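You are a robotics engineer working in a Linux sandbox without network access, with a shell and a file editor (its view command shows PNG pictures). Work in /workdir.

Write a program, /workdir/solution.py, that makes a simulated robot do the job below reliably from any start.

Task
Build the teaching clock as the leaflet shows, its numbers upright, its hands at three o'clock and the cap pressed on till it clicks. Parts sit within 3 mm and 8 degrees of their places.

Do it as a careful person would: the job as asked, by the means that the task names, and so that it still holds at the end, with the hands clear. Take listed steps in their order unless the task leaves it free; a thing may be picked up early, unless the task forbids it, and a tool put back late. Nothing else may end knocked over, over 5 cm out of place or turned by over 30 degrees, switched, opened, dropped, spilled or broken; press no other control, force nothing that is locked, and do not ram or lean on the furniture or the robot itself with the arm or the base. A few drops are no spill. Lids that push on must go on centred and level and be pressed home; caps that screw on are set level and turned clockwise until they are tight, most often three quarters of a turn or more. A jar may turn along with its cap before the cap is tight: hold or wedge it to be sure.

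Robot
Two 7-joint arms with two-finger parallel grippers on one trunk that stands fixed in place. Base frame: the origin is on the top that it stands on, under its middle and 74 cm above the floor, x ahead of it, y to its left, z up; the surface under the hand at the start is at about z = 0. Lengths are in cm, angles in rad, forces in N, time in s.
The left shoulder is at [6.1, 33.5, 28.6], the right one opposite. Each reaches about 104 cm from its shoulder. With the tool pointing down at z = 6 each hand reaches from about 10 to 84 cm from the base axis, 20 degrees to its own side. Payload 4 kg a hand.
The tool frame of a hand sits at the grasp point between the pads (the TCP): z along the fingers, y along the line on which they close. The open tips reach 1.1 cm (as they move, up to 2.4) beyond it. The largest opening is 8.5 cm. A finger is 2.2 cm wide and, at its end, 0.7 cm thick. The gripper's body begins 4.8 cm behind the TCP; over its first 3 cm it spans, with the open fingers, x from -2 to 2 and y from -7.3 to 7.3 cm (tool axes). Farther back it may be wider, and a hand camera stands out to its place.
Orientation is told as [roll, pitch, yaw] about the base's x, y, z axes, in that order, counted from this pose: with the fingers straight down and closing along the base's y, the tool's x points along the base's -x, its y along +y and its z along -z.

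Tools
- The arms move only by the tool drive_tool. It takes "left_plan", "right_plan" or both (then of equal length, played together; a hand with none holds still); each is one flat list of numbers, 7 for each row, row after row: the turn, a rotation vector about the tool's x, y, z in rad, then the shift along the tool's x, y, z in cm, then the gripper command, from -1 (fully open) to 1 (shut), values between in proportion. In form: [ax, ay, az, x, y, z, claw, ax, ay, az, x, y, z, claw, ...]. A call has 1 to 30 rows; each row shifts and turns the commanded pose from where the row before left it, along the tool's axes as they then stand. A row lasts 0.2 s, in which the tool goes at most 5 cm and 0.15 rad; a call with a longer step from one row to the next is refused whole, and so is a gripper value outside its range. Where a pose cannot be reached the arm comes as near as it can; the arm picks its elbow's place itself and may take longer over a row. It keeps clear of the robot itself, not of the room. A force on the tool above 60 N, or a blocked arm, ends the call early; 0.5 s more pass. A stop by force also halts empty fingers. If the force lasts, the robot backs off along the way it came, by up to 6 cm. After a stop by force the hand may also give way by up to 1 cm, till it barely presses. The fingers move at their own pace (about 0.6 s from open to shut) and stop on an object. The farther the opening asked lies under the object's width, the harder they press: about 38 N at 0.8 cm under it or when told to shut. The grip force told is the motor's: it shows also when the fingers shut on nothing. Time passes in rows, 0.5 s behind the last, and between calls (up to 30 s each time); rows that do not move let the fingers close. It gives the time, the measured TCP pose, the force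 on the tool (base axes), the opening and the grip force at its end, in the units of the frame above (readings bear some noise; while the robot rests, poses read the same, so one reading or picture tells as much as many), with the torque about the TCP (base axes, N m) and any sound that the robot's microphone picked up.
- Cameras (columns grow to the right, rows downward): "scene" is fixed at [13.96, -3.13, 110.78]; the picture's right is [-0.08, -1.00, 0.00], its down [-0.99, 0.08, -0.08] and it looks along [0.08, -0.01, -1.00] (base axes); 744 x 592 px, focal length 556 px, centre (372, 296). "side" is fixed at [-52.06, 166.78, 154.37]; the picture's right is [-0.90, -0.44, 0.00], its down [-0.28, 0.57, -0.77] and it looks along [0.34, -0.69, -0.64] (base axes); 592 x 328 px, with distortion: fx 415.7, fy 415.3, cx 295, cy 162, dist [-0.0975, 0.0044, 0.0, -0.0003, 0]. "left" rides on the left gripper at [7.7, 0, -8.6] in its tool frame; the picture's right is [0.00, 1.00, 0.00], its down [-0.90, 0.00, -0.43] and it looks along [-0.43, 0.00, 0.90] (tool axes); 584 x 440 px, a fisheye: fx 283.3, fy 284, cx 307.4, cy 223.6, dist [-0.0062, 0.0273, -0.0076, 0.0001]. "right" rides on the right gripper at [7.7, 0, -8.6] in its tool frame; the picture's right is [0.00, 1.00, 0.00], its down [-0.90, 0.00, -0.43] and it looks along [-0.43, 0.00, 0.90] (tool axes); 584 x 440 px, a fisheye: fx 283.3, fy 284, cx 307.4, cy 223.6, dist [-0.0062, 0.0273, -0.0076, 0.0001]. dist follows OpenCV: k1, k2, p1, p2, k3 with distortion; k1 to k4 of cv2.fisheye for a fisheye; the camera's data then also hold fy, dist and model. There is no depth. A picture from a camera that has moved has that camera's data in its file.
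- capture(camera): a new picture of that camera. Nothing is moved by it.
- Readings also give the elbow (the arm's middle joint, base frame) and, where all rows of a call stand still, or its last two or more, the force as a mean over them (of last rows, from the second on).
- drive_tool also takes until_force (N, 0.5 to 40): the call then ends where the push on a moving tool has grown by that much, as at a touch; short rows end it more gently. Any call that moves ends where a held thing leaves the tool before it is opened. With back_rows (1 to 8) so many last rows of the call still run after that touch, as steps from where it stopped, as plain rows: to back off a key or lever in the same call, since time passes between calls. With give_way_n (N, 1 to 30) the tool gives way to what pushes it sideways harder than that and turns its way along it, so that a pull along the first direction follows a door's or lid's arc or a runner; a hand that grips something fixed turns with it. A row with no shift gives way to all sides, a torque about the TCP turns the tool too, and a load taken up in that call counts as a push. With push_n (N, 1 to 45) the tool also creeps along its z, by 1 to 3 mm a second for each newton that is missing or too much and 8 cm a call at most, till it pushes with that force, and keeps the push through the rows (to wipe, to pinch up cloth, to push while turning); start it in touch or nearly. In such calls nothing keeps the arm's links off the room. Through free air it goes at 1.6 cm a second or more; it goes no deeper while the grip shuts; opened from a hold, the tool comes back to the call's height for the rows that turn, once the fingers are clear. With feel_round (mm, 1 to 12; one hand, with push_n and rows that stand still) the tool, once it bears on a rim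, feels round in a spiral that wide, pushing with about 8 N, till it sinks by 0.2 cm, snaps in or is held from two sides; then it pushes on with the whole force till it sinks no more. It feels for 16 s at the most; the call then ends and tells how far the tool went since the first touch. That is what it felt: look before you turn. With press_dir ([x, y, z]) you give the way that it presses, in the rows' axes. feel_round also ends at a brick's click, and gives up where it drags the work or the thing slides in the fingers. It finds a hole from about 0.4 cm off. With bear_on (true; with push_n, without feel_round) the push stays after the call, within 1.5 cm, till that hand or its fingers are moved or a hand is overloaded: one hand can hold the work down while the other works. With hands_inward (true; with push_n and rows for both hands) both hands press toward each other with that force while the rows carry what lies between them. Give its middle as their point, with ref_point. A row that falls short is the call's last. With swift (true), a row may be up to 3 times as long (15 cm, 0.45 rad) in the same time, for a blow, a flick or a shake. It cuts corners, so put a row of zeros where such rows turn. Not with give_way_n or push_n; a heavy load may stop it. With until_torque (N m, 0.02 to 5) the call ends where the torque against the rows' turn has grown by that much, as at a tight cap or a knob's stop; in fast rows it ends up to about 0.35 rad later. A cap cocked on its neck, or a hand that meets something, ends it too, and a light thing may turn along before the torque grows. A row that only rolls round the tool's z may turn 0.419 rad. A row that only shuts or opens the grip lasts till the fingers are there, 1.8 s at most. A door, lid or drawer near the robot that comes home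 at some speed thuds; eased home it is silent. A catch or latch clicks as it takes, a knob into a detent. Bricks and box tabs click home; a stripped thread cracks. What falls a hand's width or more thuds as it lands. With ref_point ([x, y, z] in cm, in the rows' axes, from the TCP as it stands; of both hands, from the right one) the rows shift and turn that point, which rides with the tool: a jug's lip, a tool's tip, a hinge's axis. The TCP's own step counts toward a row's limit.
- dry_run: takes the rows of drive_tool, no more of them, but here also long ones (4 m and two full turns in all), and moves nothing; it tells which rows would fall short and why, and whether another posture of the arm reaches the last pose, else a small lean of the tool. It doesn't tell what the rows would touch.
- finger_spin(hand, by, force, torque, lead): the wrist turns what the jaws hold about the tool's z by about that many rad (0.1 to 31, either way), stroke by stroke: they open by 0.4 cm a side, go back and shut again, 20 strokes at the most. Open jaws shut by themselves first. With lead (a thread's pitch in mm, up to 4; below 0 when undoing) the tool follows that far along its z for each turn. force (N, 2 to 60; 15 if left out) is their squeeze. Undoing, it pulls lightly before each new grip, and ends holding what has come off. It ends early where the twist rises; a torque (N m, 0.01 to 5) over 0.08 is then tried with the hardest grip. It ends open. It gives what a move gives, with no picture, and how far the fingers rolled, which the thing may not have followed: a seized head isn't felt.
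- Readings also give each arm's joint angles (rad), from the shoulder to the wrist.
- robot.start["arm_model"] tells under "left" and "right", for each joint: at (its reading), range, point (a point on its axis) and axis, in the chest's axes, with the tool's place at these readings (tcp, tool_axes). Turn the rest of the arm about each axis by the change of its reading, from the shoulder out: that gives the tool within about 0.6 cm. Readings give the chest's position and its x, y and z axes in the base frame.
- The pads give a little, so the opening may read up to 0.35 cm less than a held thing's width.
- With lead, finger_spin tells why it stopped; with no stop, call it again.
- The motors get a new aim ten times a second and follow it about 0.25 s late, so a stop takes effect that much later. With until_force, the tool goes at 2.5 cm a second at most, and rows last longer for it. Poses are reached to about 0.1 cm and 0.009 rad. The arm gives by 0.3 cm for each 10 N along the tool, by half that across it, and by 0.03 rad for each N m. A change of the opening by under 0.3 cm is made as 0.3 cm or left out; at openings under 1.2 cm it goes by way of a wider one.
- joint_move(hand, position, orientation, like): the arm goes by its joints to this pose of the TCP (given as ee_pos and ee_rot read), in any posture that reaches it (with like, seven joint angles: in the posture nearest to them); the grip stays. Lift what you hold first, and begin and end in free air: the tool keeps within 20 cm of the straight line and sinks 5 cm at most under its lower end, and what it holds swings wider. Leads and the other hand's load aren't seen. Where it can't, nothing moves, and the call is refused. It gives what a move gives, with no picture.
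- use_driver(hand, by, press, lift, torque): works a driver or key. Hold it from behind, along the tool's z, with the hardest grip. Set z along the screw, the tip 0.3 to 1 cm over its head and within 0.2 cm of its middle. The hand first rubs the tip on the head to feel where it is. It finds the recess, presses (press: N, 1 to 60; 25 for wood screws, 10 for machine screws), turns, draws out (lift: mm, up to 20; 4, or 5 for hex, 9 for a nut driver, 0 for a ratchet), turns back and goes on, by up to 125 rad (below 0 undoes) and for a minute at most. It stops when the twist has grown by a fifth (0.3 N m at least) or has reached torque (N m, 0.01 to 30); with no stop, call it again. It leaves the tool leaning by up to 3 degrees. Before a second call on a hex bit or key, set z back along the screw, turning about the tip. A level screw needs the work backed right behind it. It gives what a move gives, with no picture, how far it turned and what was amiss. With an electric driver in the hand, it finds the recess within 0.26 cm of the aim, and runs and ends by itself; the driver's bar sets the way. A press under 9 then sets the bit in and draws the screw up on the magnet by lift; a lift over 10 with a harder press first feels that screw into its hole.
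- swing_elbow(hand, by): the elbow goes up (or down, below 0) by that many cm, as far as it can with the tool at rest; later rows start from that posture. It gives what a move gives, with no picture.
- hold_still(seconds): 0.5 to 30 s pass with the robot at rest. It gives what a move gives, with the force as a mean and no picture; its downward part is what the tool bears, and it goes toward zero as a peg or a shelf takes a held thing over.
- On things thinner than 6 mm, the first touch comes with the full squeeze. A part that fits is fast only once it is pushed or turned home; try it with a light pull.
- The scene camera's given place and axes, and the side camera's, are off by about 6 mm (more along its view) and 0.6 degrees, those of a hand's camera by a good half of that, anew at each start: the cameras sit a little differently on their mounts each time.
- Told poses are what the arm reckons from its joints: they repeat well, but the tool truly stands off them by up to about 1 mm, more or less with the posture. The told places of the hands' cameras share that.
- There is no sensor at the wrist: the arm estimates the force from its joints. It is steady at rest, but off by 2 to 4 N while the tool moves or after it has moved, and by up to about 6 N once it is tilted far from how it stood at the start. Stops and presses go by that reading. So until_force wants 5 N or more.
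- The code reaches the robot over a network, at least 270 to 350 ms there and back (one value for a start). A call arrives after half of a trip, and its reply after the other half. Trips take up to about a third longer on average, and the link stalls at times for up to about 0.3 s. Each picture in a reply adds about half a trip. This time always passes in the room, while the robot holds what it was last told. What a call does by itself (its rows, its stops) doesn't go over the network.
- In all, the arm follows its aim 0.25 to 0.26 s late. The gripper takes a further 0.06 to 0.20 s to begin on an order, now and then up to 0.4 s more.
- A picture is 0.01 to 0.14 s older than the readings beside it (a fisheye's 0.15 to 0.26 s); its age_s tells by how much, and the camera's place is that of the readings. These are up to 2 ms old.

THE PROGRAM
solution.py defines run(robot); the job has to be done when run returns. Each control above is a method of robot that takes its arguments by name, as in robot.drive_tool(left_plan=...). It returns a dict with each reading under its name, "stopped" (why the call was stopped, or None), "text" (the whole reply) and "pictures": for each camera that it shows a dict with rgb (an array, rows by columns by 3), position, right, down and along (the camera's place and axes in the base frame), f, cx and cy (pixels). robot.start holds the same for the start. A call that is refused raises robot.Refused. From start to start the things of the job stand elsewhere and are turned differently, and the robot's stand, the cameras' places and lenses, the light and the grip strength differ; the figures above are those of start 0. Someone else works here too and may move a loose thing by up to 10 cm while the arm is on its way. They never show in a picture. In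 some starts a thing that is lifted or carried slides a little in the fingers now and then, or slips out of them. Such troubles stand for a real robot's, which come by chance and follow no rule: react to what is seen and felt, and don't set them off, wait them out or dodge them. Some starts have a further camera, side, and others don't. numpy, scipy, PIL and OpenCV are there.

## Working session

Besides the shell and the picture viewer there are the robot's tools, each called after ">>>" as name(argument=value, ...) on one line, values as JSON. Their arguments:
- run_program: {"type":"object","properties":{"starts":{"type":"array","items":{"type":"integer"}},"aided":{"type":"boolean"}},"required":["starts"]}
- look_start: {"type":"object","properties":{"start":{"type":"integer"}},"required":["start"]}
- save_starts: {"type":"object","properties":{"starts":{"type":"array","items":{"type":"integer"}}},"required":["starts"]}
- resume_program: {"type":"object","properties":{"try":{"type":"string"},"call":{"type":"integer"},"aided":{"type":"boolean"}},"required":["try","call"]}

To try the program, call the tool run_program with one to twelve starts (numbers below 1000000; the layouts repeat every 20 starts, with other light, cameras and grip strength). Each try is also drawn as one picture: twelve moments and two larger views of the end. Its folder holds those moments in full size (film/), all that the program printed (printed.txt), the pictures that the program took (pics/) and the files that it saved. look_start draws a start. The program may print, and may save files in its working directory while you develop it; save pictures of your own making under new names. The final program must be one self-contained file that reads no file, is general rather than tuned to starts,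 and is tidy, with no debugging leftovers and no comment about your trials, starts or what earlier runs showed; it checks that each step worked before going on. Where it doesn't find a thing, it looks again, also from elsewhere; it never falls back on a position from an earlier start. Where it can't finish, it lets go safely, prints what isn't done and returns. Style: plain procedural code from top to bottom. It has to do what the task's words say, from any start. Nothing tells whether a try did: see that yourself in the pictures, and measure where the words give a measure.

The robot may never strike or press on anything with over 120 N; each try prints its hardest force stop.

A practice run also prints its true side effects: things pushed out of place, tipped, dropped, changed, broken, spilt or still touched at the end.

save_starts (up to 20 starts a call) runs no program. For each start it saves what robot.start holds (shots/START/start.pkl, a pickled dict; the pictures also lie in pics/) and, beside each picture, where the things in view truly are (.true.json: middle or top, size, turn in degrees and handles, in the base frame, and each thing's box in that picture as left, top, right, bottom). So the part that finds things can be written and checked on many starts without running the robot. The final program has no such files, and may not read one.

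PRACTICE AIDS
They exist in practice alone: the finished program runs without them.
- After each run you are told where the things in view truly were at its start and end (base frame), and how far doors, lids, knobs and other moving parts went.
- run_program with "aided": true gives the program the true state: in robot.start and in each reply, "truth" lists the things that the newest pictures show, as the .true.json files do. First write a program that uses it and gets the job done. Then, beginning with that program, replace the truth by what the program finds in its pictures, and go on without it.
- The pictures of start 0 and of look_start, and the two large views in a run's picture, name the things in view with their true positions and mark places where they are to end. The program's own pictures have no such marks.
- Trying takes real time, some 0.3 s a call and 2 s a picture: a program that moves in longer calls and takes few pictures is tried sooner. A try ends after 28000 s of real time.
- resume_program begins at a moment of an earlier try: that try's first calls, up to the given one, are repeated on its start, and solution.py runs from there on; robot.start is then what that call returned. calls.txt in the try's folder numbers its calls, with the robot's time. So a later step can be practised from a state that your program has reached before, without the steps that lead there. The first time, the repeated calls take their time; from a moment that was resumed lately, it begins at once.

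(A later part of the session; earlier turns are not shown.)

View /tmp/a.png

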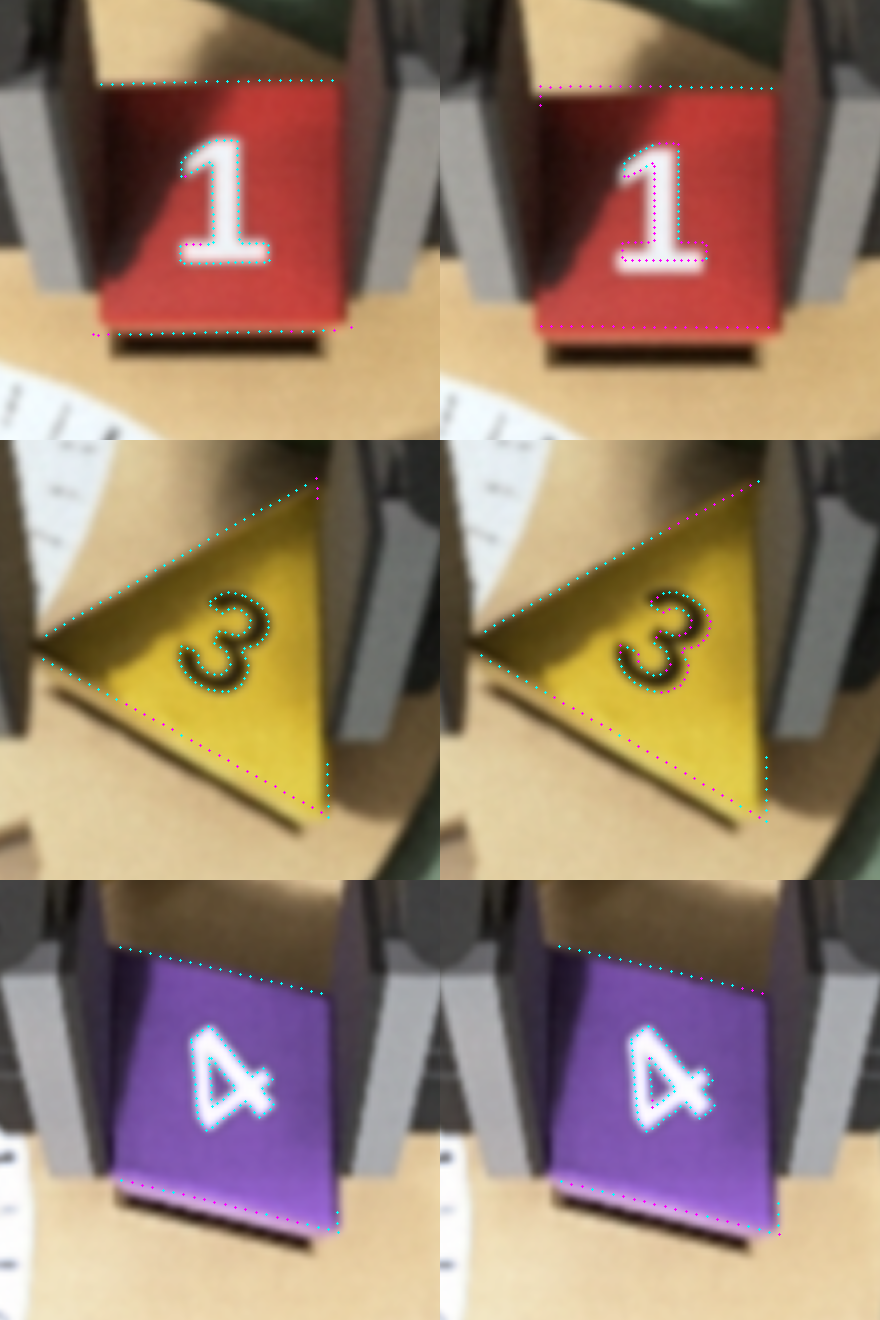

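```bash
cd /workdir; ls dev; wc -l dev/*.py; cat dev/build.sh; cat dev/s1_kit.py
```

```text
base.py
build.sh
calib0.py
cam.py
data.py
ed.py
glyph.py
glyph2.py
gt.py
hooks.py
ink.pk
kin.py
kin2.py
mont.py
rp.py
s1_kit.py
s2_vision.py
s3_arm.py
s4_job.py
shapes.py
tv.py
   36 dev/base.py
   53 dev/calib0.py
   21 dev/cam.py
   28 dev/data.py
    9 dev/ed.py
   43 dev/glyph.py
   16 dev/glyph2.py
   10 dev/gt.py
   68 dev/hooks.py
   23 dev/kin.py
   24 dev/kin2.py
    8 dev/mont.py
   24 dev/rp.py
  155 dev/s1_kit.py
  320 dev/s2_vision.py
  279 dev/s3_arm.py
  293 dev/s4_job.py
    7 dev/shapes.py
   19 dev/tv.py
 1436 total
#!/bin/sh
cd /workdir/dev
cat s1_kit.py s2_vision.py s3_arm.py s4_job.py > ../solution.py
[ "$1" = final ] || cat hooks.py $1 >> ../solution.py
python3 -m py_compile ../solution.py && wc -l ../solution.py; rm -rf ../__pycache__
"""Builds the teaching clock: twelve number blocks, hour hand, spacer ring, minute hand, cap.

Lengths are in cm, angles in rad, poses are 4 x 4 matrices in the base frame.
A part's frame lies in its underside: x to the right of its number (along a hand), z up.
The face's frame lies on the table under the pin: x toward three o'clock, y toward twelve.
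"""
import cv2
import numpy as np
from numpy.linalg import inv, norm
from scipy.optimize import least_squares
from scipy.spatial.transform import Rotation


class Trouble(Exception):
    """A step could not be done."""


# ---------------------------------------------------------------- geometry

def pose(at=(0, 0, 0), turn=(0, 0, 0)):
    T = np.eye(4)
    T[:3, :3] = Rotation.from_rotvec(turn).as_matrix()
    T[:3, 3] = at
    return T


def flat(x, y, z, yaw=0.0):
    return pose((x, y, z), (0, 0, yaw))


def carry(T, points):
    return points @ T[:3, :3].T + T[:3, 3]


def turn_of(T):
    return Rotation.from_matrix(T[:3, :3]).as_rotvec()


def yaw_of(T):
    return np.arctan2(T[1, 0], T[0, 0])


def tilt_of(T):
    return np.arccos(np.clip(T[2, 2], -1, 1))


def wrap(angle):
    return (angle + np.pi) % (2 * np.pi) - np.pi


def unit(v):
    return v / (norm(v, axis=-1, keepdims=True) + 1e-9)


def lifted(points, z):
    return np.concatenate([points, np.broadcast_to(z, points.shape[:-1])[..., None]], -1)


def polygon(sides, a, b, first=0.0):
    t = np.radians(first) + 2 * np.pi * np.arange(sides) / sides
    return np.stack([a * np.cos(t), b * np.sin(t)], 1)


def along(loops, spacing):
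    """Evenly spaced points on closed loops, with the normals to the right of their way."""
    points, normals = [np.zeros((0, 2))], [np.zeros((0, 2))]
    for loop in loops:
        edges = np.roll(loop, -1, 0) - loop
        ends = np.cumsum(norm(edges, axis=1))
        s = np.arange(spacing / 2, ends[-1], spacing)
        k = np.searchsorted(ends, s)
        points.append(loop[k] + edges[k] - unit(edges[k]) * (ends[k] - s)[:, None])
        normals.append(unit(edges[k])[:, ::-1] * [1, -1])
    return np.vstack(points), np.vstack(normals)


# ---------------------------------------------------------------- the kit

FACE_RADIUS, FACE_TOP, DIAL_RADIUS, PIN_TOP = 14.0, 2.0, 7.8, 5.8
POCKET_RING, POCKET_FLOOR, TRAY_FLOOR, BEVEL = 10.6, 1.0, 0.4, 0.1

# Outlines of the printed figures in 0.1 mm, the ink on the left; a slash begins a hole.
FIGURES = {
    "0": "-2,72 -26,65 -39,50 -46,25 -47,-12 -44,-34 -31,-58 -15,-69 5,-71 26,-65 41,-47 48,-19 "
         "49,17 45,41 36,58 20,70 / 0,50 15,44 21,15 19,-30 14,-43 2,-48 -11,-44 -18,-24 -17,30 -11,44",
    "1": "-7,70 -42,48 -42,27 -8,47 -8,-48 -44,-48 -44,-69 52,-69 52,-48 20,-48 20,70",
    "2": "-32,64 -46,46 -47,33 -23,31 -12,46 1,49 13,43 16,29 8,14 -40,-30 -50,-49 -50,-69 47,-69 "
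         "47,-46 -17,-46 -6,-31 15,-14 39,12 45,28 41,52 28,65 8,72 -12,72",
    "3": "-6,72 -21,69 -35,61 -47,36 -23,34 -14,48 0,52 15,47 20,35 17,21 8,14 -13,12 -13,-9 8,-11 "
         "22,-24 21,-39 13,-48 1,-50 -15,-47 -25,-32 -50,-35 -41,-56 -28,-66 -11,-71 13,-71 36,-62 "
         "48,-44 49,-27 43,-12 24,2 41,17 46,40 40,56 29,66 15,71",
    "4": "5,70 -53,-20 -53,-41 10,-41 10,-69 36,-69 36,-41 55,-41 55,-20 36,-20 36,70 "
         "/ 10,38 10,-20 -29,-20",
    "5": "-41,70 -45,-8 -22,-8 -7,1 7,0 17,-9 21,-26 16,-41 2,-48 -12,-46 -24,-32 -50,-35 -46,-50 "
         "-36,-62 -19,-70 10,-71 35,-58 46,-42 49,-24 41,6 22,21 7,24 -19,17 -16,49 40,49 40,70",
    "6": "-4,72 -27,62 -39,44 -47,15 -48,-20 -42,-41 -29,-60 -13,-69 5,-71 26,-65 39,-54 46,-41 49,-17 "
         "41,6 25,19 3,21 -19,10 -16,35 -5,47 9,48 21,36 45,40 40,54 28,66 13,71 "
         "/ -2,0 11,-3 20,-17 19,-36 5,-48 -10,-44 -17,-28 -16,-10",
    "7": "-47,70 -47,48 19,48 -7,5 -22,-30 -28,-69 0,-69 7,-23 20,8 46,48 46,70",
    "8": "0,72 -19,69 -33,62 -43,49 -46,36 -42,19 -27,3 -46,-13 -49,-40 -35,-62 -10,-71 14,-70 34,-62 "
         "48,-39 45,-13 26,3 41,18 45,36 40,54 24,68 / -9,-7 6,-7 17,-15 19,-36 10,-49 -10,-49 "
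         "-20,-38 -20,-19 / -8,52 7,52 16,41 15,23 5,14 -8,14 -17,24 -17,42",
    "9": "3,72 -18,69 -31,63 -43,50 -49,30 -45,4 -32,-14 -15,-21 0,-20 20,-10 14,-39 1,-48 -12,-46 "
         "-21,-34 -45,-38 -35,-60 -10,-71 9,-70 30,-57 42,-38 48,-12 47,18 39,48 22,67 "
         "/ -7,49 9,47 18,33 19,19 11,4 0,0 -12,3 -21,20 -18,38",
}


def printed(number, size):
    text = str(number)
    return [(np.array([p.split(",") for p in loop.split()], float)
             + [110.5 * (i - (len(text) - 1) / 2), 1.5]) * [0.0102, 0.01] * size
            for i, figure in enumerate(text) for loop in FIGURES[figure].split("/")]


def block(number, outline, turns, grips, hue, saturation, size=1.0, ink=1, spare=()):
    """turns: the outline's symmetry; grips, spare: closing directions in degrees; ink: white 1, black -1."""
    hour = number * np.pi / 6
    return dict(name=f"block {number}", outline=np.array(outline, float), height=2.4, turns=turns,
                grips=grips, spare=spare, hue=hue, saturation=saturation, marks=printed(number, size), ink=ink,
                seat=flat(POCKET_RING * np.sin(hour), POCKET_RING * np.cos(hour), POCKET_FLOOR),
                mouth=FACE_TOP, round=False)


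def pin_part(name, outline, height, seat, hue, saturation, bore=True):
    is_round = np.ptp(norm(outline, axis=1)) < 0.01
    return dict(name=name, outline=outline, height=height, turns=1, hue=hue, saturation=saturation,
                grips=range(0, 180, 15) if is_round else (90,), spare=(), ink=0, seat=seat, mouth=PIN_TOP,
                marks=[polygon(24, 0.47, 0.47)] if bore else [], round=is_round)


def hand_outline(length):
    side = np.vstack([[(length - 1.2, 0.6)], polygon(36, 1.8, 1.8, 5)[2:16], [(-3.1, 0.87)]])
    return np.vstack([[(length, 0)], side, side[::-1] * [1, -1]])


BLOCKS = [
    block(1, [(-1.45, -1.45), (1.45, -1.45), (1.45, 1.45), (-1.45, 1.45)], 4, (0, 90), 3, 0.4),
    block(2, polygon(14, 2.0, 1.32), 2, (90,), 120, 0.36, spare=(0,)),
    block(3, polygon(3, 2.3, 2.3, 90), 3, (30, 90, 150), 49, 0.5, size=0.8, ink=-1),
    block(4, polygon(4, 1.7, 2.15), 2, (38.3, 141.7), 277, 0.18, size=0.85),
    block(5, polygon(5, 1.98, 1.98, 90), 5, (18, 54, 90, 126, 162), 26, 0.5),
    block(6, [(-2, -1.3), (2, -1.3), (1.1, 1.3), (-1.1, 1.3)], 1, (90,), 218, 0.25, spare=(0,)),
    block(7, [(-1.1, -1.85), (1.1, -1.85), (1.1, 1.85), (-1.1, 1.85)], 2, (0, 90), 330, 0.1, ink=-1),
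    block(8, polygon(8, 1.87, 1.87, 22.5), 8, (0, 45, 90, 135), 185, 0.35),
    block(9, polygon(16, 2.1, 2.7)[:9] - [0, 1.2], 1, (90,), 3, 0.35, spare=(0,)),
    block(10, [(-2.1, -1.2), (1.1, -1.2), (2.1, 1.2), (-1.1, 1.2)], 2, (90, 157.4), 122, 0.36, size=0.85),
    block(11, polygon(6, 1.98, 1.98), 6, (30, 90, 150), 26, 0.5, size=0.85),
    block(12, polygon(16, 1.75, 1.75), 16, np.arange(11.25, 180, 22.5), 218, 0.25, size=0.85),
]
HOUR = pin_part("hour hand", hand_outline(5.8), 1.0, flat(0, 0, FACE_TOP), 3, 0.35)
RING = pin_part("spacer ring", polygon(36, 1.57, 1.57), 0.8, flat(0, 0, FACE_TOP + 1.0), None, 0)
MINUTE = pin_part("minute hand", hand_outline(8.4), 1.0, flat(0, 0, FACE_TOP + 1.8, np.pi / 2), 218, 0.25)
CAP = pin_part("cap", polygon(36, 1.22, 1.22), 1.9, flat(0, 0, FACE_TOP + 2.8), 49, 0.5, bore=False)
KIT = BLOCKS + [HOUR, RING, MINUTE, CAP]  # in the leaflet's order
```

```bash
cd /workdir; cat dev/s2_vision.py
```

```text
# ---------------------------------------------------------------- pictures

def make_view(picture, mount=np.eye(4), gains=1.0):
    """A picture with its camera's pose; mount corrects that pose and gains the colour cast."""
    told = np.eye(4)
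    told[:3, :3] = Rotation.from_matrix(
        np.array([picture["right"], picture["down"], picture["along"]]).T).as_matrix()
    told[:3, 3] = picture["position"]
    raw = cv2.GaussianBlur(np.asarray(picture["rgb"], np.float32) / 255, (0, 0), 0.7)
    burnt = np.clip((raw.min(2, keepdims=True) - 0.85) / 0.15, 0, 1)
    return dict(image=(raw * (burnt + (1 - burnt) * gains)).astype(np.float32), told=told, T=told @ mount,
                focal=np.array([picture["f"], picture.get("fy", picture["f"])]),
                centre=np.array([picture["cx"], picture["cy"]]), dist=picture.get("dist", [0, 0]),
                fisheye=picture.get("model") == "fisheye", free=np.ones(raw.shape[:2], np.float32))


def project(view, points, T=None):
    local = carry(inv(view["T"] if T is None else T), points)
    radius = norm(local[..., :2], axis=-1) + 1e-9
    angle = np.arctan2(radius, local[..., 2])
    r = np.minimum(angle, 1.6) if view["fisheye"] else np.tan(np.minimum(angle, 1.0))
    terms = view["dist"][:4 if view["fisheye"] else 2]
    r = r * (1 + sum(k * r ** (2 * i + 2) for i, k in enumerate(terms)))
    return view["centre"] + view["focal"] * local[..., :2] * (r / radius)[..., None]


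def sample(image, pixels):
    pixels = pixels.astype(np.float32)
    return cv2.remap(image, pixels[..., 0], pixels[..., 1], cv2.INTER_LINEAR)


def plan_view(view, T, half, scale):
    """The plane z = 0 of T seen from above: its grid (rows y, columns x), colours and unhidden cells."""
    ticks = np.arange(-round(half * scale), round(half * scale) + 1) / scale
    grid = np.stack(np.meshgrid(ticks, ticks), -1)
    pixels = project(view, carry(T, lifted(grid, 0.0)))
    return grid, sample(view["image"], pixels), sample(view["free"], pixels)


def likeness(part, colours):
    """From 0 to 1: how well these colours match the part's paint."""
    hue, saturation, value = np.moveaxis(cv2.cvtColor(colours, cv2.COLOR_RGB2HSV), -1, 0)
    if part["hue"] is None:
        return np.clip((0.62 - value) / 0.2, 0, 1) * np.clip((0.42 - saturation) / 0.12, 0, 1)
    width = 13 if 20 < part["hue"] < 60 else 17 if part["hue"] < 20 else 32
    off = np.degrees(wrap(np.radians(hue - part["hue"]))) / width
    return (np.exp(-off ** 4) * np.clip(saturation / part["saturation"] * 4 - 3, 0, 1)
            * np.clip(value / 0.1, 0, 1))


def edge_field(colours):
    """Edge directions as complex numbers of twice the angle, near 1 in size at any clear edge."""
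    tones = np.sqrt(colours + 0.02)
    tones = tones + 1.5 * (tones - tones.mean(2, keepdims=True))
    slope = cv2.Sobel(tones, -1, 1, 0) + 1j * cv2.Sobel(tones, -1, 0, 1)
    return (slope ** 2).sum(2) / ((np.abs(slope) ** 2).sum(2) + 0.03)


def match_outline(field, scale, cells, points, normals, yaws):
    """Scores an outline at the cells (column, row) for each yaw; gives the best score and yaw per cell."""
    pad = int(norm(points, axis=1).max() * scale) + 2
    field = np.pad(field, pad).astype(np.complex64)
    width = field.shape[1]
    origins = (cells + pad) @ [1, width]
    scores = []
    for yaw in yaws:
        spin = np.exp(1j * yaw)
        offsets = np.round(points @ [1, 1j] * spin * scale)
        expected = np.conj((normals @ [1, 1j] * spin) ** 2).astype(np.complex64)
        found = field.ravel()[origins[:, None] + (offsets.real + offsets.imag * width).astype(int)]
        scores.append((found * expected).real.mean(1))
    return np.max(scores, 0), yaws[np.argmax(scores, 0)]


def cross_sections(view, points, tangents, outward, reach):
    """Colours across model edges in half pixels. Gives pixels, picture normals, offsets and colours."""
    pixels = project(view, points)
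    normals = unit(project(view, points + 0.02 * tangents) - pixels)[:, ::-1] * [1, -1]
    normals *= np.sign(((project(view, points + 0.02 * outward) - pixels) * normals).sum(1))[:, None]
    steps = int(2 * reach) + 5
    offsets = np.arange(-steps, steps + 1) / 2
    spots = pixels[:, None] + normals[:, None] * offsets[:, None]
    free = sample(view["free"], spots)[:, steps - 4:steps + 5].min(1) > 0.5
    return pixels, normals, offsets, sample(view["image"], spots), free


def contrast(colours):
    """The strength of the change of colour along each cross section."""
    return norm(np.gradient(colours + 1.5 * (colours - colours.mean(2, keepdims=True)), axis=1), axis=2)


def peaks(response, offsets, reach):
    """The offset and height of each row's best peak within reach, nearer ones preferred."""
    left, middle, right = response[:, :-2], response[:, 1:-1], response[:, 2:]
    s = offsets[1:-1]
    merit = middle * (middle >= left) * (middle > right) * (abs(s) <= reach) * np.exp(-(s / reach) ** 2)
    rows, k = np.arange(len(merit)), merit.argmax(1)
    a, b, c = left[rows, k], middle[rows, k], right[rows, k]
    return s[k] + np.clip((a - c) / (a - 2 * b + c - 1e-9), -1, 1) / 4, b * (merit[rows, k] > 0)


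def edge_errors(view, edges, T, camera=None):
    """Weighted distances in pixels between model points at pose T and the edges found for them."""
    shift = project(view, carry(T, edges["points"]), camera) - edges["pixels"]
    return (shift * edges["normals"]).sum(1) * edges["weights"]


def pixels_per_cm(view, point):
    return view["focal"][0] / norm(point - view["T"][:3, 3])


# ---------------------------------------------------------------- seeing the face

def search_face(view, centre, half):
    """The face's rough pose and its score, from its two rims and then its pockets."""
    scale = 4
    grid, colours, _ = plan_view(view, flat(*centre, FACE_TOP), half + FACE_RADIUS, scale)
    value = cv2.blur(colours.min(2), (7 * scale, 7 * scale))
    cells = np.argwhere((abs(grid).max(2) <= half) & (value > 0.25))[:, ::-1]
    if not len(cells):
        return None, 0.0
    field = edge_field(colours)
    rims = along([polygon(90, r, r) for r in (DIAL_RADIUS, FACE_RADIUS)], 1.0)
    scores, _ = match_outline(field, scale, cells, *rims, np.zeros(1))
    best = cells[scores.argmax()]
    pockets = along([b["outline"] * 1.03 + b["seat"][:2, 3] for b in BLOCKS], 0.4)
    near = cells[abs(cells - best).max(1) <= 2]
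    fits, yaws = match_outline(field, scale, near, *pockets, np.radians(np.arange(0, 360, 1.0)))
    x, y = grid[best[1], best[0]] + centre
    return flat(x, y, 0, yaws[fits.argmax()]), scores.max()


def face_edges(view, face, reach):
    """Finds the dial's rim and ticks and the face's outer rim within reach (cm) of their expected places."""
    rim, minutes, hours = polygon(120, 1, 1, 1.5), polygon(60, 1, 1), polygon(12, 1, 1)
    ticks = np.vstack([hours * 6.8, hours * 7.1, hours * 7.4] + [minutes * 7.3, minutes * 7.45] * (reach < 0.3))
    outer = rim[rim @ carry(inv(face), view["T"][:3, 3])[:2] < FACE_RADIUS]
    points = np.vstack([lifted(rim * DIAL_RADIUS, FACE_TOP), lifted(ticks, FACE_TOP),
                        lifted(outer * (FACE_RADIUS - BEVEL / 2), FACE_TOP - BEVEL / 2)])
    kind = np.repeat([0, 1, 2], [len(rim), len(ticks), len(outer)])
    across = lifted(np.vstack([rim, unit(ticks)[:, ::-1] * [-1, 1], outer]), 0.0) @ face[:3, :3].T
    reach = max(reach * pixels_per_cm(view, face[:3, 3]), 1.5)
    pixels, normals, offsets, colours, free = cross_sections(
        view, carry(face, points), np.cross(across, face[:3, 2]), across, reach)
    light = colours.mean(2)
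    pale = colours[..., 2] - 0.5 * colours[..., 0]
    blueness = colours[..., 2] / (colours[..., 0] + 0.01)
    white_to_wood = np.clip(np.roll(blueness, 4, 1) - np.roll(blueness, -4, 1), 0, 0.1) * 10
    white_to_wood *= np.minimum(np.roll(blueness, 4, 1) > 0.7, np.roll(light, -4, 1) > 0.4 * light)
    sides = np.minimum(np.roll(light, 4, 1), np.roll(light, -4, 1)) + 0.01
    response = np.choose(kind[:, None], [-np.gradient(pale, axis=1) / (light + 0.05) * white_to_wood * 3,
                                         (1 - light / sides) * (blueness > 0.7) * (sides > 0.15),
                                         contrast(colours) / (light + 0.3)])
    offset, height = peaks(response, offsets, reach)
    weights = np.clip(height / 0.12, 0, 1) * (height > 0.04) * np.where(kind == 2, 0.6, 1.0)
    return dict(points=points[free], normals=normals[free], weights=weights[free],
                pixels=(pixels + normals * offset[:, None])[free])


def fit_face(view, face, play=0.1):
    """Fits the face's pose to its edges; play is the doubt about that pose, in cm.

    Gives the pose, or None if too few edges agree with it, and the edges that do.
    """
    start, x = face, np.zeros(6)
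    stiffness = 0.3 / (play * np.array([5, 5, 1, 0.04, 0.04, 0.05]))
    for reach in (min(0.1 + 4 * play, 1.0), 0.4, 0.25, 0.15):
        edges = face_edges(view, face, reach)
        x = least_squares(lambda x: np.r_[edge_errors(view, edges, start @ pose(x[:3], x[3:])), x * stiffness],
                          x, loss="cauchy", f_scale=0.3 + reach * 2, x_scale=[1, 1, 1, 0.1, 0.1, 0.1]).x
        face = start @ pose(x[:3], x[3:])
    close = abs(edge_errors(view, edges, face)) < 0.7 * edges["weights"]
    agreed = close.sum() >= max(20, 0.35 * len(close))
    return face if agreed else None, {key: value[close] for key, value in edges.items()}


def calibrate(views, face):
    """The camera's offset on its mount and the face's pose, from several views of the dial."""
    seen = [(view, fit_face(view, face, play=0.5)[1]) for view in views]
    seen = [(view, edges) for view, edges in seen if len(edges["points"]) > 100]
    if len(seen) < 3:
        return None, face

    def errors(x):
        mount, moved = pose(x[:3], x[3:6]), face @ flat(*x[6:10])
        rows = [x[:3], x[3:6] * 50, x[8:9] * 5]
        for (view, edges), slack in zip(seen, x[10:].reshape(-1, 6)):
            rows += [edge_errors(view, edges, moved, view["told"] @ mount @ pose(slack[:3], slack[3:])),
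                     slack[:3] * 10, slack[3:] * 250]
        return np.concatenate(rows)

    x = least_squares(errors, np.zeros(10 + 6 * len(seen)), x_scale="jac").x
    return pose(x[:3], x[3:6]), face @ flat(*x[6:10])


def white_gains(views, face):
    """Colour gains that make the dial's white neutral."""
    spots = carry(face, lifted(np.stack([polygon(60, r, r) for r in (2.5, 3.5, 4.3, 6.3)]), FACE_TOP))
    colours = np.vstack([sample(v["image"], project(v, spots)).reshape(-1, 3) for v in views])
    white = colours[(colours.max(1) < 0.96) & (colours.min(1) > np.maximum(0.35, 0.65 * colours.max(1)))]
    if len(white) < 20:
        return 1.0
    tint = np.median(white / white.mean(1, keepdims=True), 0)
    return tint ** -0.7


# ---------------------------------------------------------------- seeing the parts

def search_part(view, part, centre, half, floor, count=3):
    """Likely poses of an upright part that stands at the height floor, best first, with their scores."""
    scale = 8
    size = norm(part["outline"], axis=1).max()
    grid, colours, free = plan_view(view, flat(*centre, floor + part["height"]), half + size, scale)
    kernel = cv2.circle(np.zeros((19, 19), np.float32), (9, 9), 7, 1.0, 2)
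    paint = np.minimum(cv2.filter2D(likeness(part, colours) * free, -1, kernel / kernel.sum()), 0.6)
    field = cv2.GaussianBlur((edge_field(colours) * free).astype(np.complex64).view(np.float32)
                             .reshape(*free.shape, 2), (0, 0), 0.6) @ [1, 1j]
    if part["ink"]:  # glare can bleach the paint, but the number still shows as a knot of edges
        interest = (paint + 0.2) * (cv2.blur(abs(field), (13, 13)) - abs(cv2.blur(field.real, (13, 13))))
    else:
        interest = paint * (paint > 0.25) * cv2.blur(abs(field), (4 * scale, 4 * scale))
    interest *= abs(grid).max(2) <= half
    cells = np.argwhere(interest > max(np.sort(interest, None)[-5000:][0], 0))[:, ::-1]
    if not len(cells):
        return []
    yaws = np.linspace(0, 2 * np.pi, 1 if part["round"] else int(size * 28), endpoint=False)
    scores, yaws = match_outline(field, scale, cells, *along([part["outline"]] + part["marks"], size / 9), yaws)
    scores *= 0.7 + 0.5 * paint[cells[:, 1], cells[:, 0]]
    found = []
    while len(found) < count and scores.max() > 0.25:
        k = scores.argmax()
        found.append((flat(*(grid[cells[k, 1], cells[k, 0]] + centre), floor, yaws[k]), scores[k]))
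        scores[norm(cells - cells[k], axis=1) < 1.5 * scale] = 0
    return found


def part_edges(view, part, T, reach, sunk=0.0):
    """Finds the part's outline and marks within reach (cm). Its lowest sunk cm are hidden."""
    eye, top = carry(inv(T), view["T"][:3, 3]), part["height"]
    rim, rim_out = along([part["outline"]], 0.12)
    lean = np.arctan2(((eye[:2] - rim) * rim_out).sum(1), eye[2] - top)
    side_seen = lean > 0.2
    upper = ~side_seen | (part["ink"] != 0)
    shoulder = (0.3 if part is CAP else 0.0) * (1 - np.cos(lean)), 0.2 if part is CAP else BEVEL
    marks, marks_out = along(part["marks"], 0.08)
    points = np.vstack([lifted(rim - rim_out * (0.01 + shoulder[0][:, None]), top - shoulder[1])[upper],
                        lifted(rim - rim_out * 0.01, BEVEL / 2)[side_seen],
                        lifted(marks, top - (0 if part["ink"] else BEVEL / 2))])
    outward = lifted(np.vstack([rim_out[upper], rim_out[side_seen], marks_out]), 0.0) @ T[:3, :3].T
    is_mark = np.arange(len(points)) >= len(points) - len(marks)
    inner = np.r_[side_seen[upper], np.zeros(side_seen.sum(), bool), np.ones(len(marks), bool)]
    reach = max(reach * pixels_per_cm(view, T[:3, 3]), 1.5)
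    pixels, normals, offsets, colours, free = cross_sections(
        view, carry(T, points), np.cross(outward, T[:3, 2]), outward, reach)
    response, paint = contrast(colours), likeness(part, colours)
    inside, outside = np.roll(paint, 4, 1), np.roll(paint, -4, 1)
    response[~inner] *= (np.minimum(0.35 + 2 * inside, 1) * (1 - 0.7 * outside))[~inner]
    if part["ink"]:
        ink = colours.min(2) if part["ink"] > 0 else -colours.max(2)
        response[is_mark] = -2 * np.gradient(ink, axis=1)[is_mark]
    offset, height = peaks(response, offsets, reach)
    shown = free & (points[:, 2] >= sunk)
    weights = np.clip(height / 0.03 - 0.3, 0, 1) * np.where(inner & ~(is_mark & (part["ink"] != 0)), 0.5, 1.0)
    return dict(points=points[shown], normals=normals[shown], weights=weights[shown], is_mark=is_mark[shown],
                pixels=(pixels + normals * offset[:, None])[shown])


def fit_part(view, part, start, doubt, sunk=0.0):
    """Fits a part's pose to its edges; doubt is that of start along and about the part's own axes.

    Gives the pose and the share of the silhouette and of the marks that was found there.
    """
    T, x = start, np.zeros(8)
    stiffness = 1.0 / np.r_[doubt, 0.3, 0.1]
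    for reach in (0.4, 0.25, 0.15, 0.1):
        edges = part_edges(view, part, T, reach, sunk)
        if len(edges["points"]) < 20:
            return start, 0.0, 0.0

        def errors(x):
            bloom = np.where(edges["is_mark"], x[6], x[7]) * edges["weights"]
            return edge_errors(view, edges, start @ pose(x[:3], x[3:6])) + bloom

        for _ in range(3):
            trust = 1 / np.sqrt(1 + (errors(x) / (0.1 + 4 * reach)) ** 2)
            slopes = np.stack([errors(x + step) - errors(x) for step in np.eye(8) * 1e-4], 1) / 1e-4
            x = x - np.linalg.lstsq(np.vstack([slopes * trust[:, None], np.diag(stiffness)]),
                                    np.r_[errors(x) * trust, x * stiffness], rcond=None)[0]
        T = start @ pose(x[:3], x[3:6])
    hit = (edges["weights"] > 0.1) & (abs(errors(x)) < edges["weights"])
    shares = [hit[kind].mean() if kind.any() else 1.0 for kind in (~edges["is_mark"], edges["is_mark"])]
    return T, shares[0], shares[1]


def number_match(view, part, T):
    """Correlation of the block's top with its number as printed."""
    scale = 30
    grid, colours, _ = plan_view(view, T @ flat(0, 0, part["height"]), 1.1, scale)
    drawn, top = np.zeros((2, *grid.shape[:2]), np.float32)
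    for canvas, loops in ((drawn, part["marks"]), (top, [part["outline"] * 0.8])):
        corners = [np.round((loop - grid[0, 0]) * scale * 16).astype(np.int32) for loop in loops]
        cv2.fillPoly(canvas, corners, 1.0, shift=4)
    drawn = cv2.GaussianBlur(drawn, (0, 0), max(1.0, scale / pixels_per_cm(view, T[:3, 3])))
    ink = colours.min(2) if part["ink"] > 0 else -colours.max(2)
    return float(np.nan_to_num(np.corrcoef(drawn[top > 0], ink[top > 0] + 1e-6 * grid[top > 0][:, 0])[0, 1]))


def measure_part(view, part, T):
    """Refines a rough pose of an upright part. Gives the pose and how sure it is, from 0 to 1."""
    doubt = (1, 1, 0.15, 0.003, 0.003, 0.001 if part["round"] else 0.3)
    T, rim, marks = fit_part(view, part, T, doubt)
    if not part["ink"]:
        return T, min(rim + 0.1, marks + 0.35, 1.0)
    turned = [T @ flat(0, 0, 0, 2 * np.pi * k / part["turns"]) for k in range(part["turns"])]
    turned.sort(key=lambda option: -number_match(view, part, option))
    fits = [fit_part(view, part, option, doubt) for option in turned[:2]]
    match, T, rim = max(((number_match(view, part, f[0]), f[0], f[1]) for f in fits), key=lambda f: f[0])
    return T, min(rim + 0.3, match)
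```

```bash
cd /workdir; cat dev/s3_arm.py
```

```text
# ---------------------------------------------------------------- the arms

FULL_GAP, PAD_HALF_WIDTH, TRAVEL_HEIGHT = 8.5, 1.1, 14.0
CAMERA = np.array([7.7, 0.0, -8.6])
DOWN = pose(turn=(0, np.pi, 0))
SWIVELS = np.radians([40, 30, 50, 20, 60, 10])


def tool_pose(at, yaw, pitch):
    """Fingers down, then leaning by pitch about their closing line, the wrist away from the camera."""
    return flat(*at, yaw) @ pose(turn=(0, pitch, 0)) @ DOWN


def raised(T, by):
    return flat(0, 0, by) @ T


def between(start, goal, share):
    T = start @ pose(turn=turn_of(inv(start) @ goal) * share)
    T[:3, 3] += (goal[:3, 3] - start[:3, 3]) * share
    return T


def tip_reach(gap):
    """How far the finger tips stand beyond the TCP; they swing on an arc."""
    return np.sqrt(5.715 ** 2 - (gap / 2 - 0.49) ** 2) - 3.2


def gripper_boxes(gap):
    """Low and high corners of boxes around pads, linkage, body and camera, in the tool frame."""
    half, tip = gap / 2, tip_reach(gap)
    finger = np.array([[(-1.1, half, tip - 1.9), (1.1, half + 0.8, tip)],
                       [(-1.1, half, tip - 3.9), (1.1, half + 1.2, tip - 1.9)],
                       [(-2.0, min(half, 1.2), -7.8), (2.0, half + 3.1, tip - 3.9)]])
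    rest = [[(-3.2, -4.3, -9), (3.2, 4.3, -5.5)], [(-4.6, -4.6, -32), (4.6, 4.6, -9)], [(4, -2.5, -12), (10, 2.5, -7)]]
    return np.vstack([finger, np.sort(finger * [1, -1, 1], 1), rest])


def clearance(T, gap, spheres):
    """The least distance from the gripper at pose T to spheres (x, y, z, radius)."""
    boxes = gripper_boxes(gap)
    local = carry(inv(T), spheres[:, :3])[:, None]
    outside = np.maximum(np.maximum(boxes[:, 0] - local, local - boxes[:, 1]), 0)
    return (norm(outside, axis=2).min(1) - spheres[:, 3]).min()


def make_arm(start, name):
    """Reads an arm's build from its model by turning every joint back to zero."""
    told, chest = start["arm_model"][name], np.array(start["chest axes"]).T
    points = np.array(told["point"] + [told["tcp"]]) @ chest.T + start["chest position"]
    axes, tool = np.array(told["axis"]) @ chest.T, chest @ np.array(told["tool_axes"]).T
    for j, angle in enumerate(told["at"]):
        back = Rotation.from_rotvec(-angle * unit(axes[j])).as_matrix()
        points[j + 1:] = (points[j + 1:] - points[j]) @ back.T + points[j]
        axes[j + 1:] = axes[j + 1:] @ back.T
        tool = back @ tool
    return dict(name=name, side=np.sign(points[0, 1]), shoulder=np.r_[points[0, :2], points[1, 2]],
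                lengths=np.diff(points[[1, 3, 5, 7], 2]), tool=tool, limits=np.array(told["range"]),
                signs=np.where(abs(axes[:, 2]) > 0.5, np.sign(axes[:, 2]), 1),
                aim=None, gap=FULL_GAP, mount=np.eye(4), gains=1.0, parked=False)


def zyz_angles(R):
    return np.stack([np.arctan2(R[:, 1, 2], R[:, 0, 2]), np.arccos(np.clip(R[:, 2, 2], -1, 1)),
                     np.arctan2(R[:, 2, 1], -R[:, 2, 0])], 1)


def postures(arm, T):
    """Joint angles for a tool pose, one row for each outward swivel of the elbow."""
    upper, fore, hand = arm["lengths"]
    span = T[:3, 3] - hand * T[:3, 2] - arm["shoulder"]
    length, ahead = norm(span), unit(span)
    up = unit(np.array([0, 0, 1]) - ahead * ahead[2])
    out = np.outer(np.cos(SWIVELS), up) + np.outer(np.sin(SWIVELS), np.cross(up, ahead)) * arm["side"]
    cosine = np.clip((upper ** 2 + length ** 2 - fore ** 2) / (2 * upper * length), -0.9999, 0.9999)
    u = cosine * ahead + np.sqrt(1 - cosine ** 2) * out
    f = unit(span - upper * u)
    hinge = unit(np.cross(u, f))
    wrist = np.stack([np.cross(hinge, f), hinge, f], 1) @ T[:3, :3] @ arm["tool"].T
    return arm["signs"] * np.column_stack([zyz_angles(np.stack([np.cross(hinge, u), hinge, u], 2)),
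                                           np.arccos((u * f).sum(1)), zyz_angles(wrist)])


def best_posture(arm, path):
    """The swivel that takes the arm along these poses best, and its leeway to the joint limits."""
    joints = np.array([postures(arm, T) for T in path])
    room = np.minimum(joints - arm["limits"][:, 0], arm["limits"][:, 1] - joints) * [1, 1, 1, 4, 1, 2, 1]
    leeway = np.minimum(room.min((0, 2)), 0.35)
    leeway[abs(np.diff(joints, axis=0)).max((0, 2), initial=0) > 2.5] = -1
    swivel = np.argmax(leeway - 0.02 * np.arange(len(SWIVELS)))
    return swivel, leeway[swivel]


def reading(job, arm, key):
    return np.array(job["reply"][f"{arm['name']}_{key}"], float)


def twist(job, arm, T, swivel):
    """How far the last joint has to roll to get to this pose."""
    return abs(postures(arm, T)[swivel, 6] - reading(job, arm, "joint angles")[6])


def tcp(job, arm):
    turn = Rotation.from_euler("xyz", reading(job, arm, "ee_rot")).as_rotvec()
    return pose(reading(job, arm, "ee_pos"), turn) @ DOWN


def aim_of(job, arm):
    """The commanded pose, from which the next rows count."""
    return tcp(job, arm) if arm["aim"] is None else arm["aim"]


def rows_along(start, path, gap, step):
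    rows = []
    for goal in path:
        turn, shift = turn_of(inv(start) @ goal), goal[:3, 3] - start[:3, 3]
        count = int(max(norm(shift), norm(turn) * 30) / step) + 1
        rows += [[*turn / count, *shift / count @ between(start, goal, k / count)[:3, :3], 1 - 2 * gap / FULL_GAP]
                 for k in range(count)]
        start = goal
    return np.array(rows)


def arrived(job, arm, goal):
    off = inv(goal) @ tcp(job, arm)
    good = not job["reply"]["stopped"] and norm(off[:3, 3]) < 0.5 and norm(turn_of(off)) < 0.04
    arm["aim"], arm["parked"] = goal if good else None, False
    return good


def drive(job, arm, path, step=4.0, **options):
    """Moves the tool along straight lines, step cm a row. Tells whether it got to the last pose."""
    rows = rows_along(aim_of(job, arm), path, arm["gap"], step)
    for first in range(0, len(rows), 30):
        plan = {f"{arm['name']}_plan": rows[first:first + 30].ravel().tolist()}
        job["reply"] = job["robot"].drive_tool(**plan, **options)
        if job["reply"]["stopped"]:
            break
    return arrived(job, arm, path[-1])


def in_reach(job, arm, path):
    rows = rows_along(aim_of(job, arm), path, arm["gap"], 12.0)
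    return "fall short" not in job["robot"].dry_run(**{f"{arm['name']}_plan": rows.ravel().tolist()})["text"]


def set_gap(job, arm, gap):
    """Opens or shuts the fingers and gives the opening that they come to."""
    arm["gap"] = min(gap, FULL_GAP)
    drive(job, arm, [aim_of(job, arm)])
    return float(reading(job, arm, "finger_gap"))


def rise(job, arm, height):
    here = aim_of(job, arm)
    if here[2, 3] < height - 0.5:
        drive(job, arm, [raised(here, height - here[2, 3])])


def travel(job, arm, goal, swivel):
    """Goes up, across by the joints and down to a pose in free air. Tells whether it got there."""
    rise(job, arm, TRAVEL_HEIGHT)
    above = raised(goal, max(TRAVEL_HEIGHT - goal[2, 3], 0))
    joints = np.clip(postures(arm, above)[swivel], *arm["limits"].T)
    try:
        job["reply"] = job["robot"].joint_move(
            hand=arm["name"], position=above[:3, 3].tolist(), like=joints.tolist(),
            orientation=Rotation.from_matrix((above @ DOWN)[:3, :3]).as_euler("xyz").tolist())
    except job["robot"].Refused:
        return False
    settled = above[2, 3] == goal[2, 3] and abs(reading(job, arm, "finger_gap") - arm["gap"]) < 0.3
    return arrived(job, arm, above) and (settled or drive(job, arm, [goal]))


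def park(job, arm):
    if not arm["parked"]:
        spot = tool_pose((30, 50 * arm["side"], 20), 0.7 * arm["side"], 0.3)
        arm["parked"] = travel(job, arm, spot, 0)


def take_turn(job, arm):
    """Gets the other arm out of the way."""
    for other in job["arms"]:
        if other is not arm:
            park(job, other)


def look(job, arm):
    """A view from a hand's camera, in which the gripper is marked as hiding what is behind it."""
    picture = job["robot"].capture(camera=arm["name"])["pictures"][arm["name"]]
    view = make_view(picture, arm["mount"], arm["gains"])
    edges = np.array([c for c in np.ndindex(5, 5, 5) if sum(i % 4 > 0 for i in c) < 2]) / 4
    covered = np.zeros((7, *view["free"].shape), np.uint8)
    for canvas, (low, high) in zip(covered, gripper_boxes(reading(job, arm, "finger_gap"))):
        pixels = project(view, carry(tcp(job, arm), low - 0.03 + edges * (high - low + 0.06)))
        cv2.fillConvexPoly(canvas, cv2.convexHull(np.round(pixels).astype(np.int32)), 1)
    dark = cv2.dilate(np.uint8((view["image"].max(2) < 0.3) & (np.ptp(view["image"], axis=2) < 0.08)), None, iterations=2)
    rows, columns = np.indices(dark.shape)
    beyond_lens = np.hypot(columns - view["centre"][0], rows - view["centre"][1]) > 1.05 * view["focal"][0]
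    view["free"][covered[[0, 1, 3, 4]].any(0) | covered.any(0) & (dark > 0) | beyond_lens] = 0
    return view


# ---------------------------------------------------------------- choosing a grip

def spheres_at(points, radius):
    points = np.reshape(points, (-1, 3))
    return np.column_stack([points, np.full(len(points), radius)])


def surroundings(job, arm):
    """The robot's posts, the parked arm, the leaflet and the wall behind it, as spheres with a margin."""
    posts = [(*other["shoulder"][:2], z) for other in job["arms"] for z in range(0, 34, 3)]
    mast = [(-2, 0, z) for z in range(0, 45, 3)]
    parked = np.linspace((30, -50 * arm["side"], 22), (37, -56 * arm["side"], 48), 6)
    leaflet = [(y, 16 + 0.566 * z, z) for y in range(-22, 23, 2) for z in range(0, 28, 2)]
    wall = [(y, 33, z) for y in range(-60, 61, 4) for z in range(0, 44, 4)]
    behind = carry(job["backdrop"], np.array(leaflet + wall)) if "backdrop" in job else []
    return np.vstack([spheres_at(posts, 7.0), spheres_at(mast, 6.0), spheres_at(parked, 11.0), spheres_at(behind, 2.0)])


def things_around(job, without):
    """Points on the face, its pin and the other parts."""
    points = [carry(job["face"], lifted(polygon(150, FACE_RADIUS, FACE_RADIUS), FACE_TOP)),
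              carry(job["face"], np.array([(x, y, z) for x, y in polygon(6, 0.4, 0.4) for z in (3, 4, 5, PIN_TOP)]))]
    for part in KIT:
        T = job["poses"].get(part["name"])
        if T is not None and part is not without:
            rim = along([part["outline"], part["outline"] / 2], 0.4)[0]
            points += [carry(T, lifted(rim, part["height"]))]
    return spheres_at(np.vstack(points), 0.0)


def grip_on(part, angle, pitch):
    """The tool's pose in the part's frame for fingers that close along angle, and the part's width there."""
    closing = np.array([np.cos(angle), np.sin(angle)])
    spread = part["outline"] @ closing
    touched = [part["outline"][abs(spread - end) < 0.03].mean(0) for end in (spread.min(), spread.max())]
    width, offset = np.ptp(spread), 0.7 * np.sin(pitch)
    height = max(part["height"] - 1.15, 0.12) + (PAD_HALF_WIDTH - abs(offset)) * abs(np.sin(pitch))
    tips = tool_pose((*np.mean(touched, 0), height), angle - np.pi / 2, pitch)
    return tips @ pose((offset, 0, -tip_reach(width))), width


def carry_path(part, start, goal, things):
    """The part's poses from above start to above goal, just high enough to clear the things between."""
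    line = np.linspace(start[:2, 3], goal[:2, 3], 40)
    near = norm(things[:, None, :2] - line, axis=2).min(1) < norm(part["outline"], axis=1).max() + 1.5
    height = max(things[near, 2].max(initial=0), start[2, 3] + 1.5, goal[2, 3], FACE_TOP + 0.7) + 0.8
    return [between(raised(start, height - start[2, 3]), raised(goal, height - goal[2, 3]), share)
            for share in np.linspace(0, 1, 5)]


def plan_moves(job, part, start, goal):
    """The ways to take a part from start to goal in one grip, the best first."""
    things = things_around(job, part)
    path = [start] + carry_path(part, start, goal, things) + [goal]
    liked_pitch = 0.3 if part["height"] > 1.5 else 0.15
    plans = []
    for arm in job["arms"]:
        room = surroundings(job, arm)
        for degrees in np.add.outer([*part["grips"], *part["spare"]], (0, 180)).ravel():
            for pitch in np.arange(-0.3, liked_pitch + 0.65, 0.15):
                grip, width = grip_on(part, np.radians(degrees), pitch)
                tools = [T @ grip for T in path]
                swivel, leeway = best_posture(arm, tools)
                if leeway < 0.08:
                    continue
                free = min(clearance(T, width + 0.8, things) for T in (tools[0], tools[-1]))
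                if free < 0.1 or min(clearance(T, width + 1.4, room) for T in tools) < 0:
                    continue
                cost = (3 * abs(pitch - liked_pitch) - 3 * leeway - 2 * min(free, 0.6) + 0.08 * twist(job, arm, tools[0], swivel)
                        + 0.03 * norm(start[:3, 3] - arm["shoulder"]) + (pitch < -0.1) + (degrees % 180 in part["spare"]))
                plans.append(dict(arm=arm, grip=grip, width=width, swivel=swivel, goal=goal, cost=cost,
                                  opening=width + np.clip(2 * clearance(tools[0], width, things) - 1, 0.8, 1.4),
                                  key=(arm["name"], degrees, round(pitch, 2))))
    return sorted(plans, key=lambda plan: plan["cost"])
```

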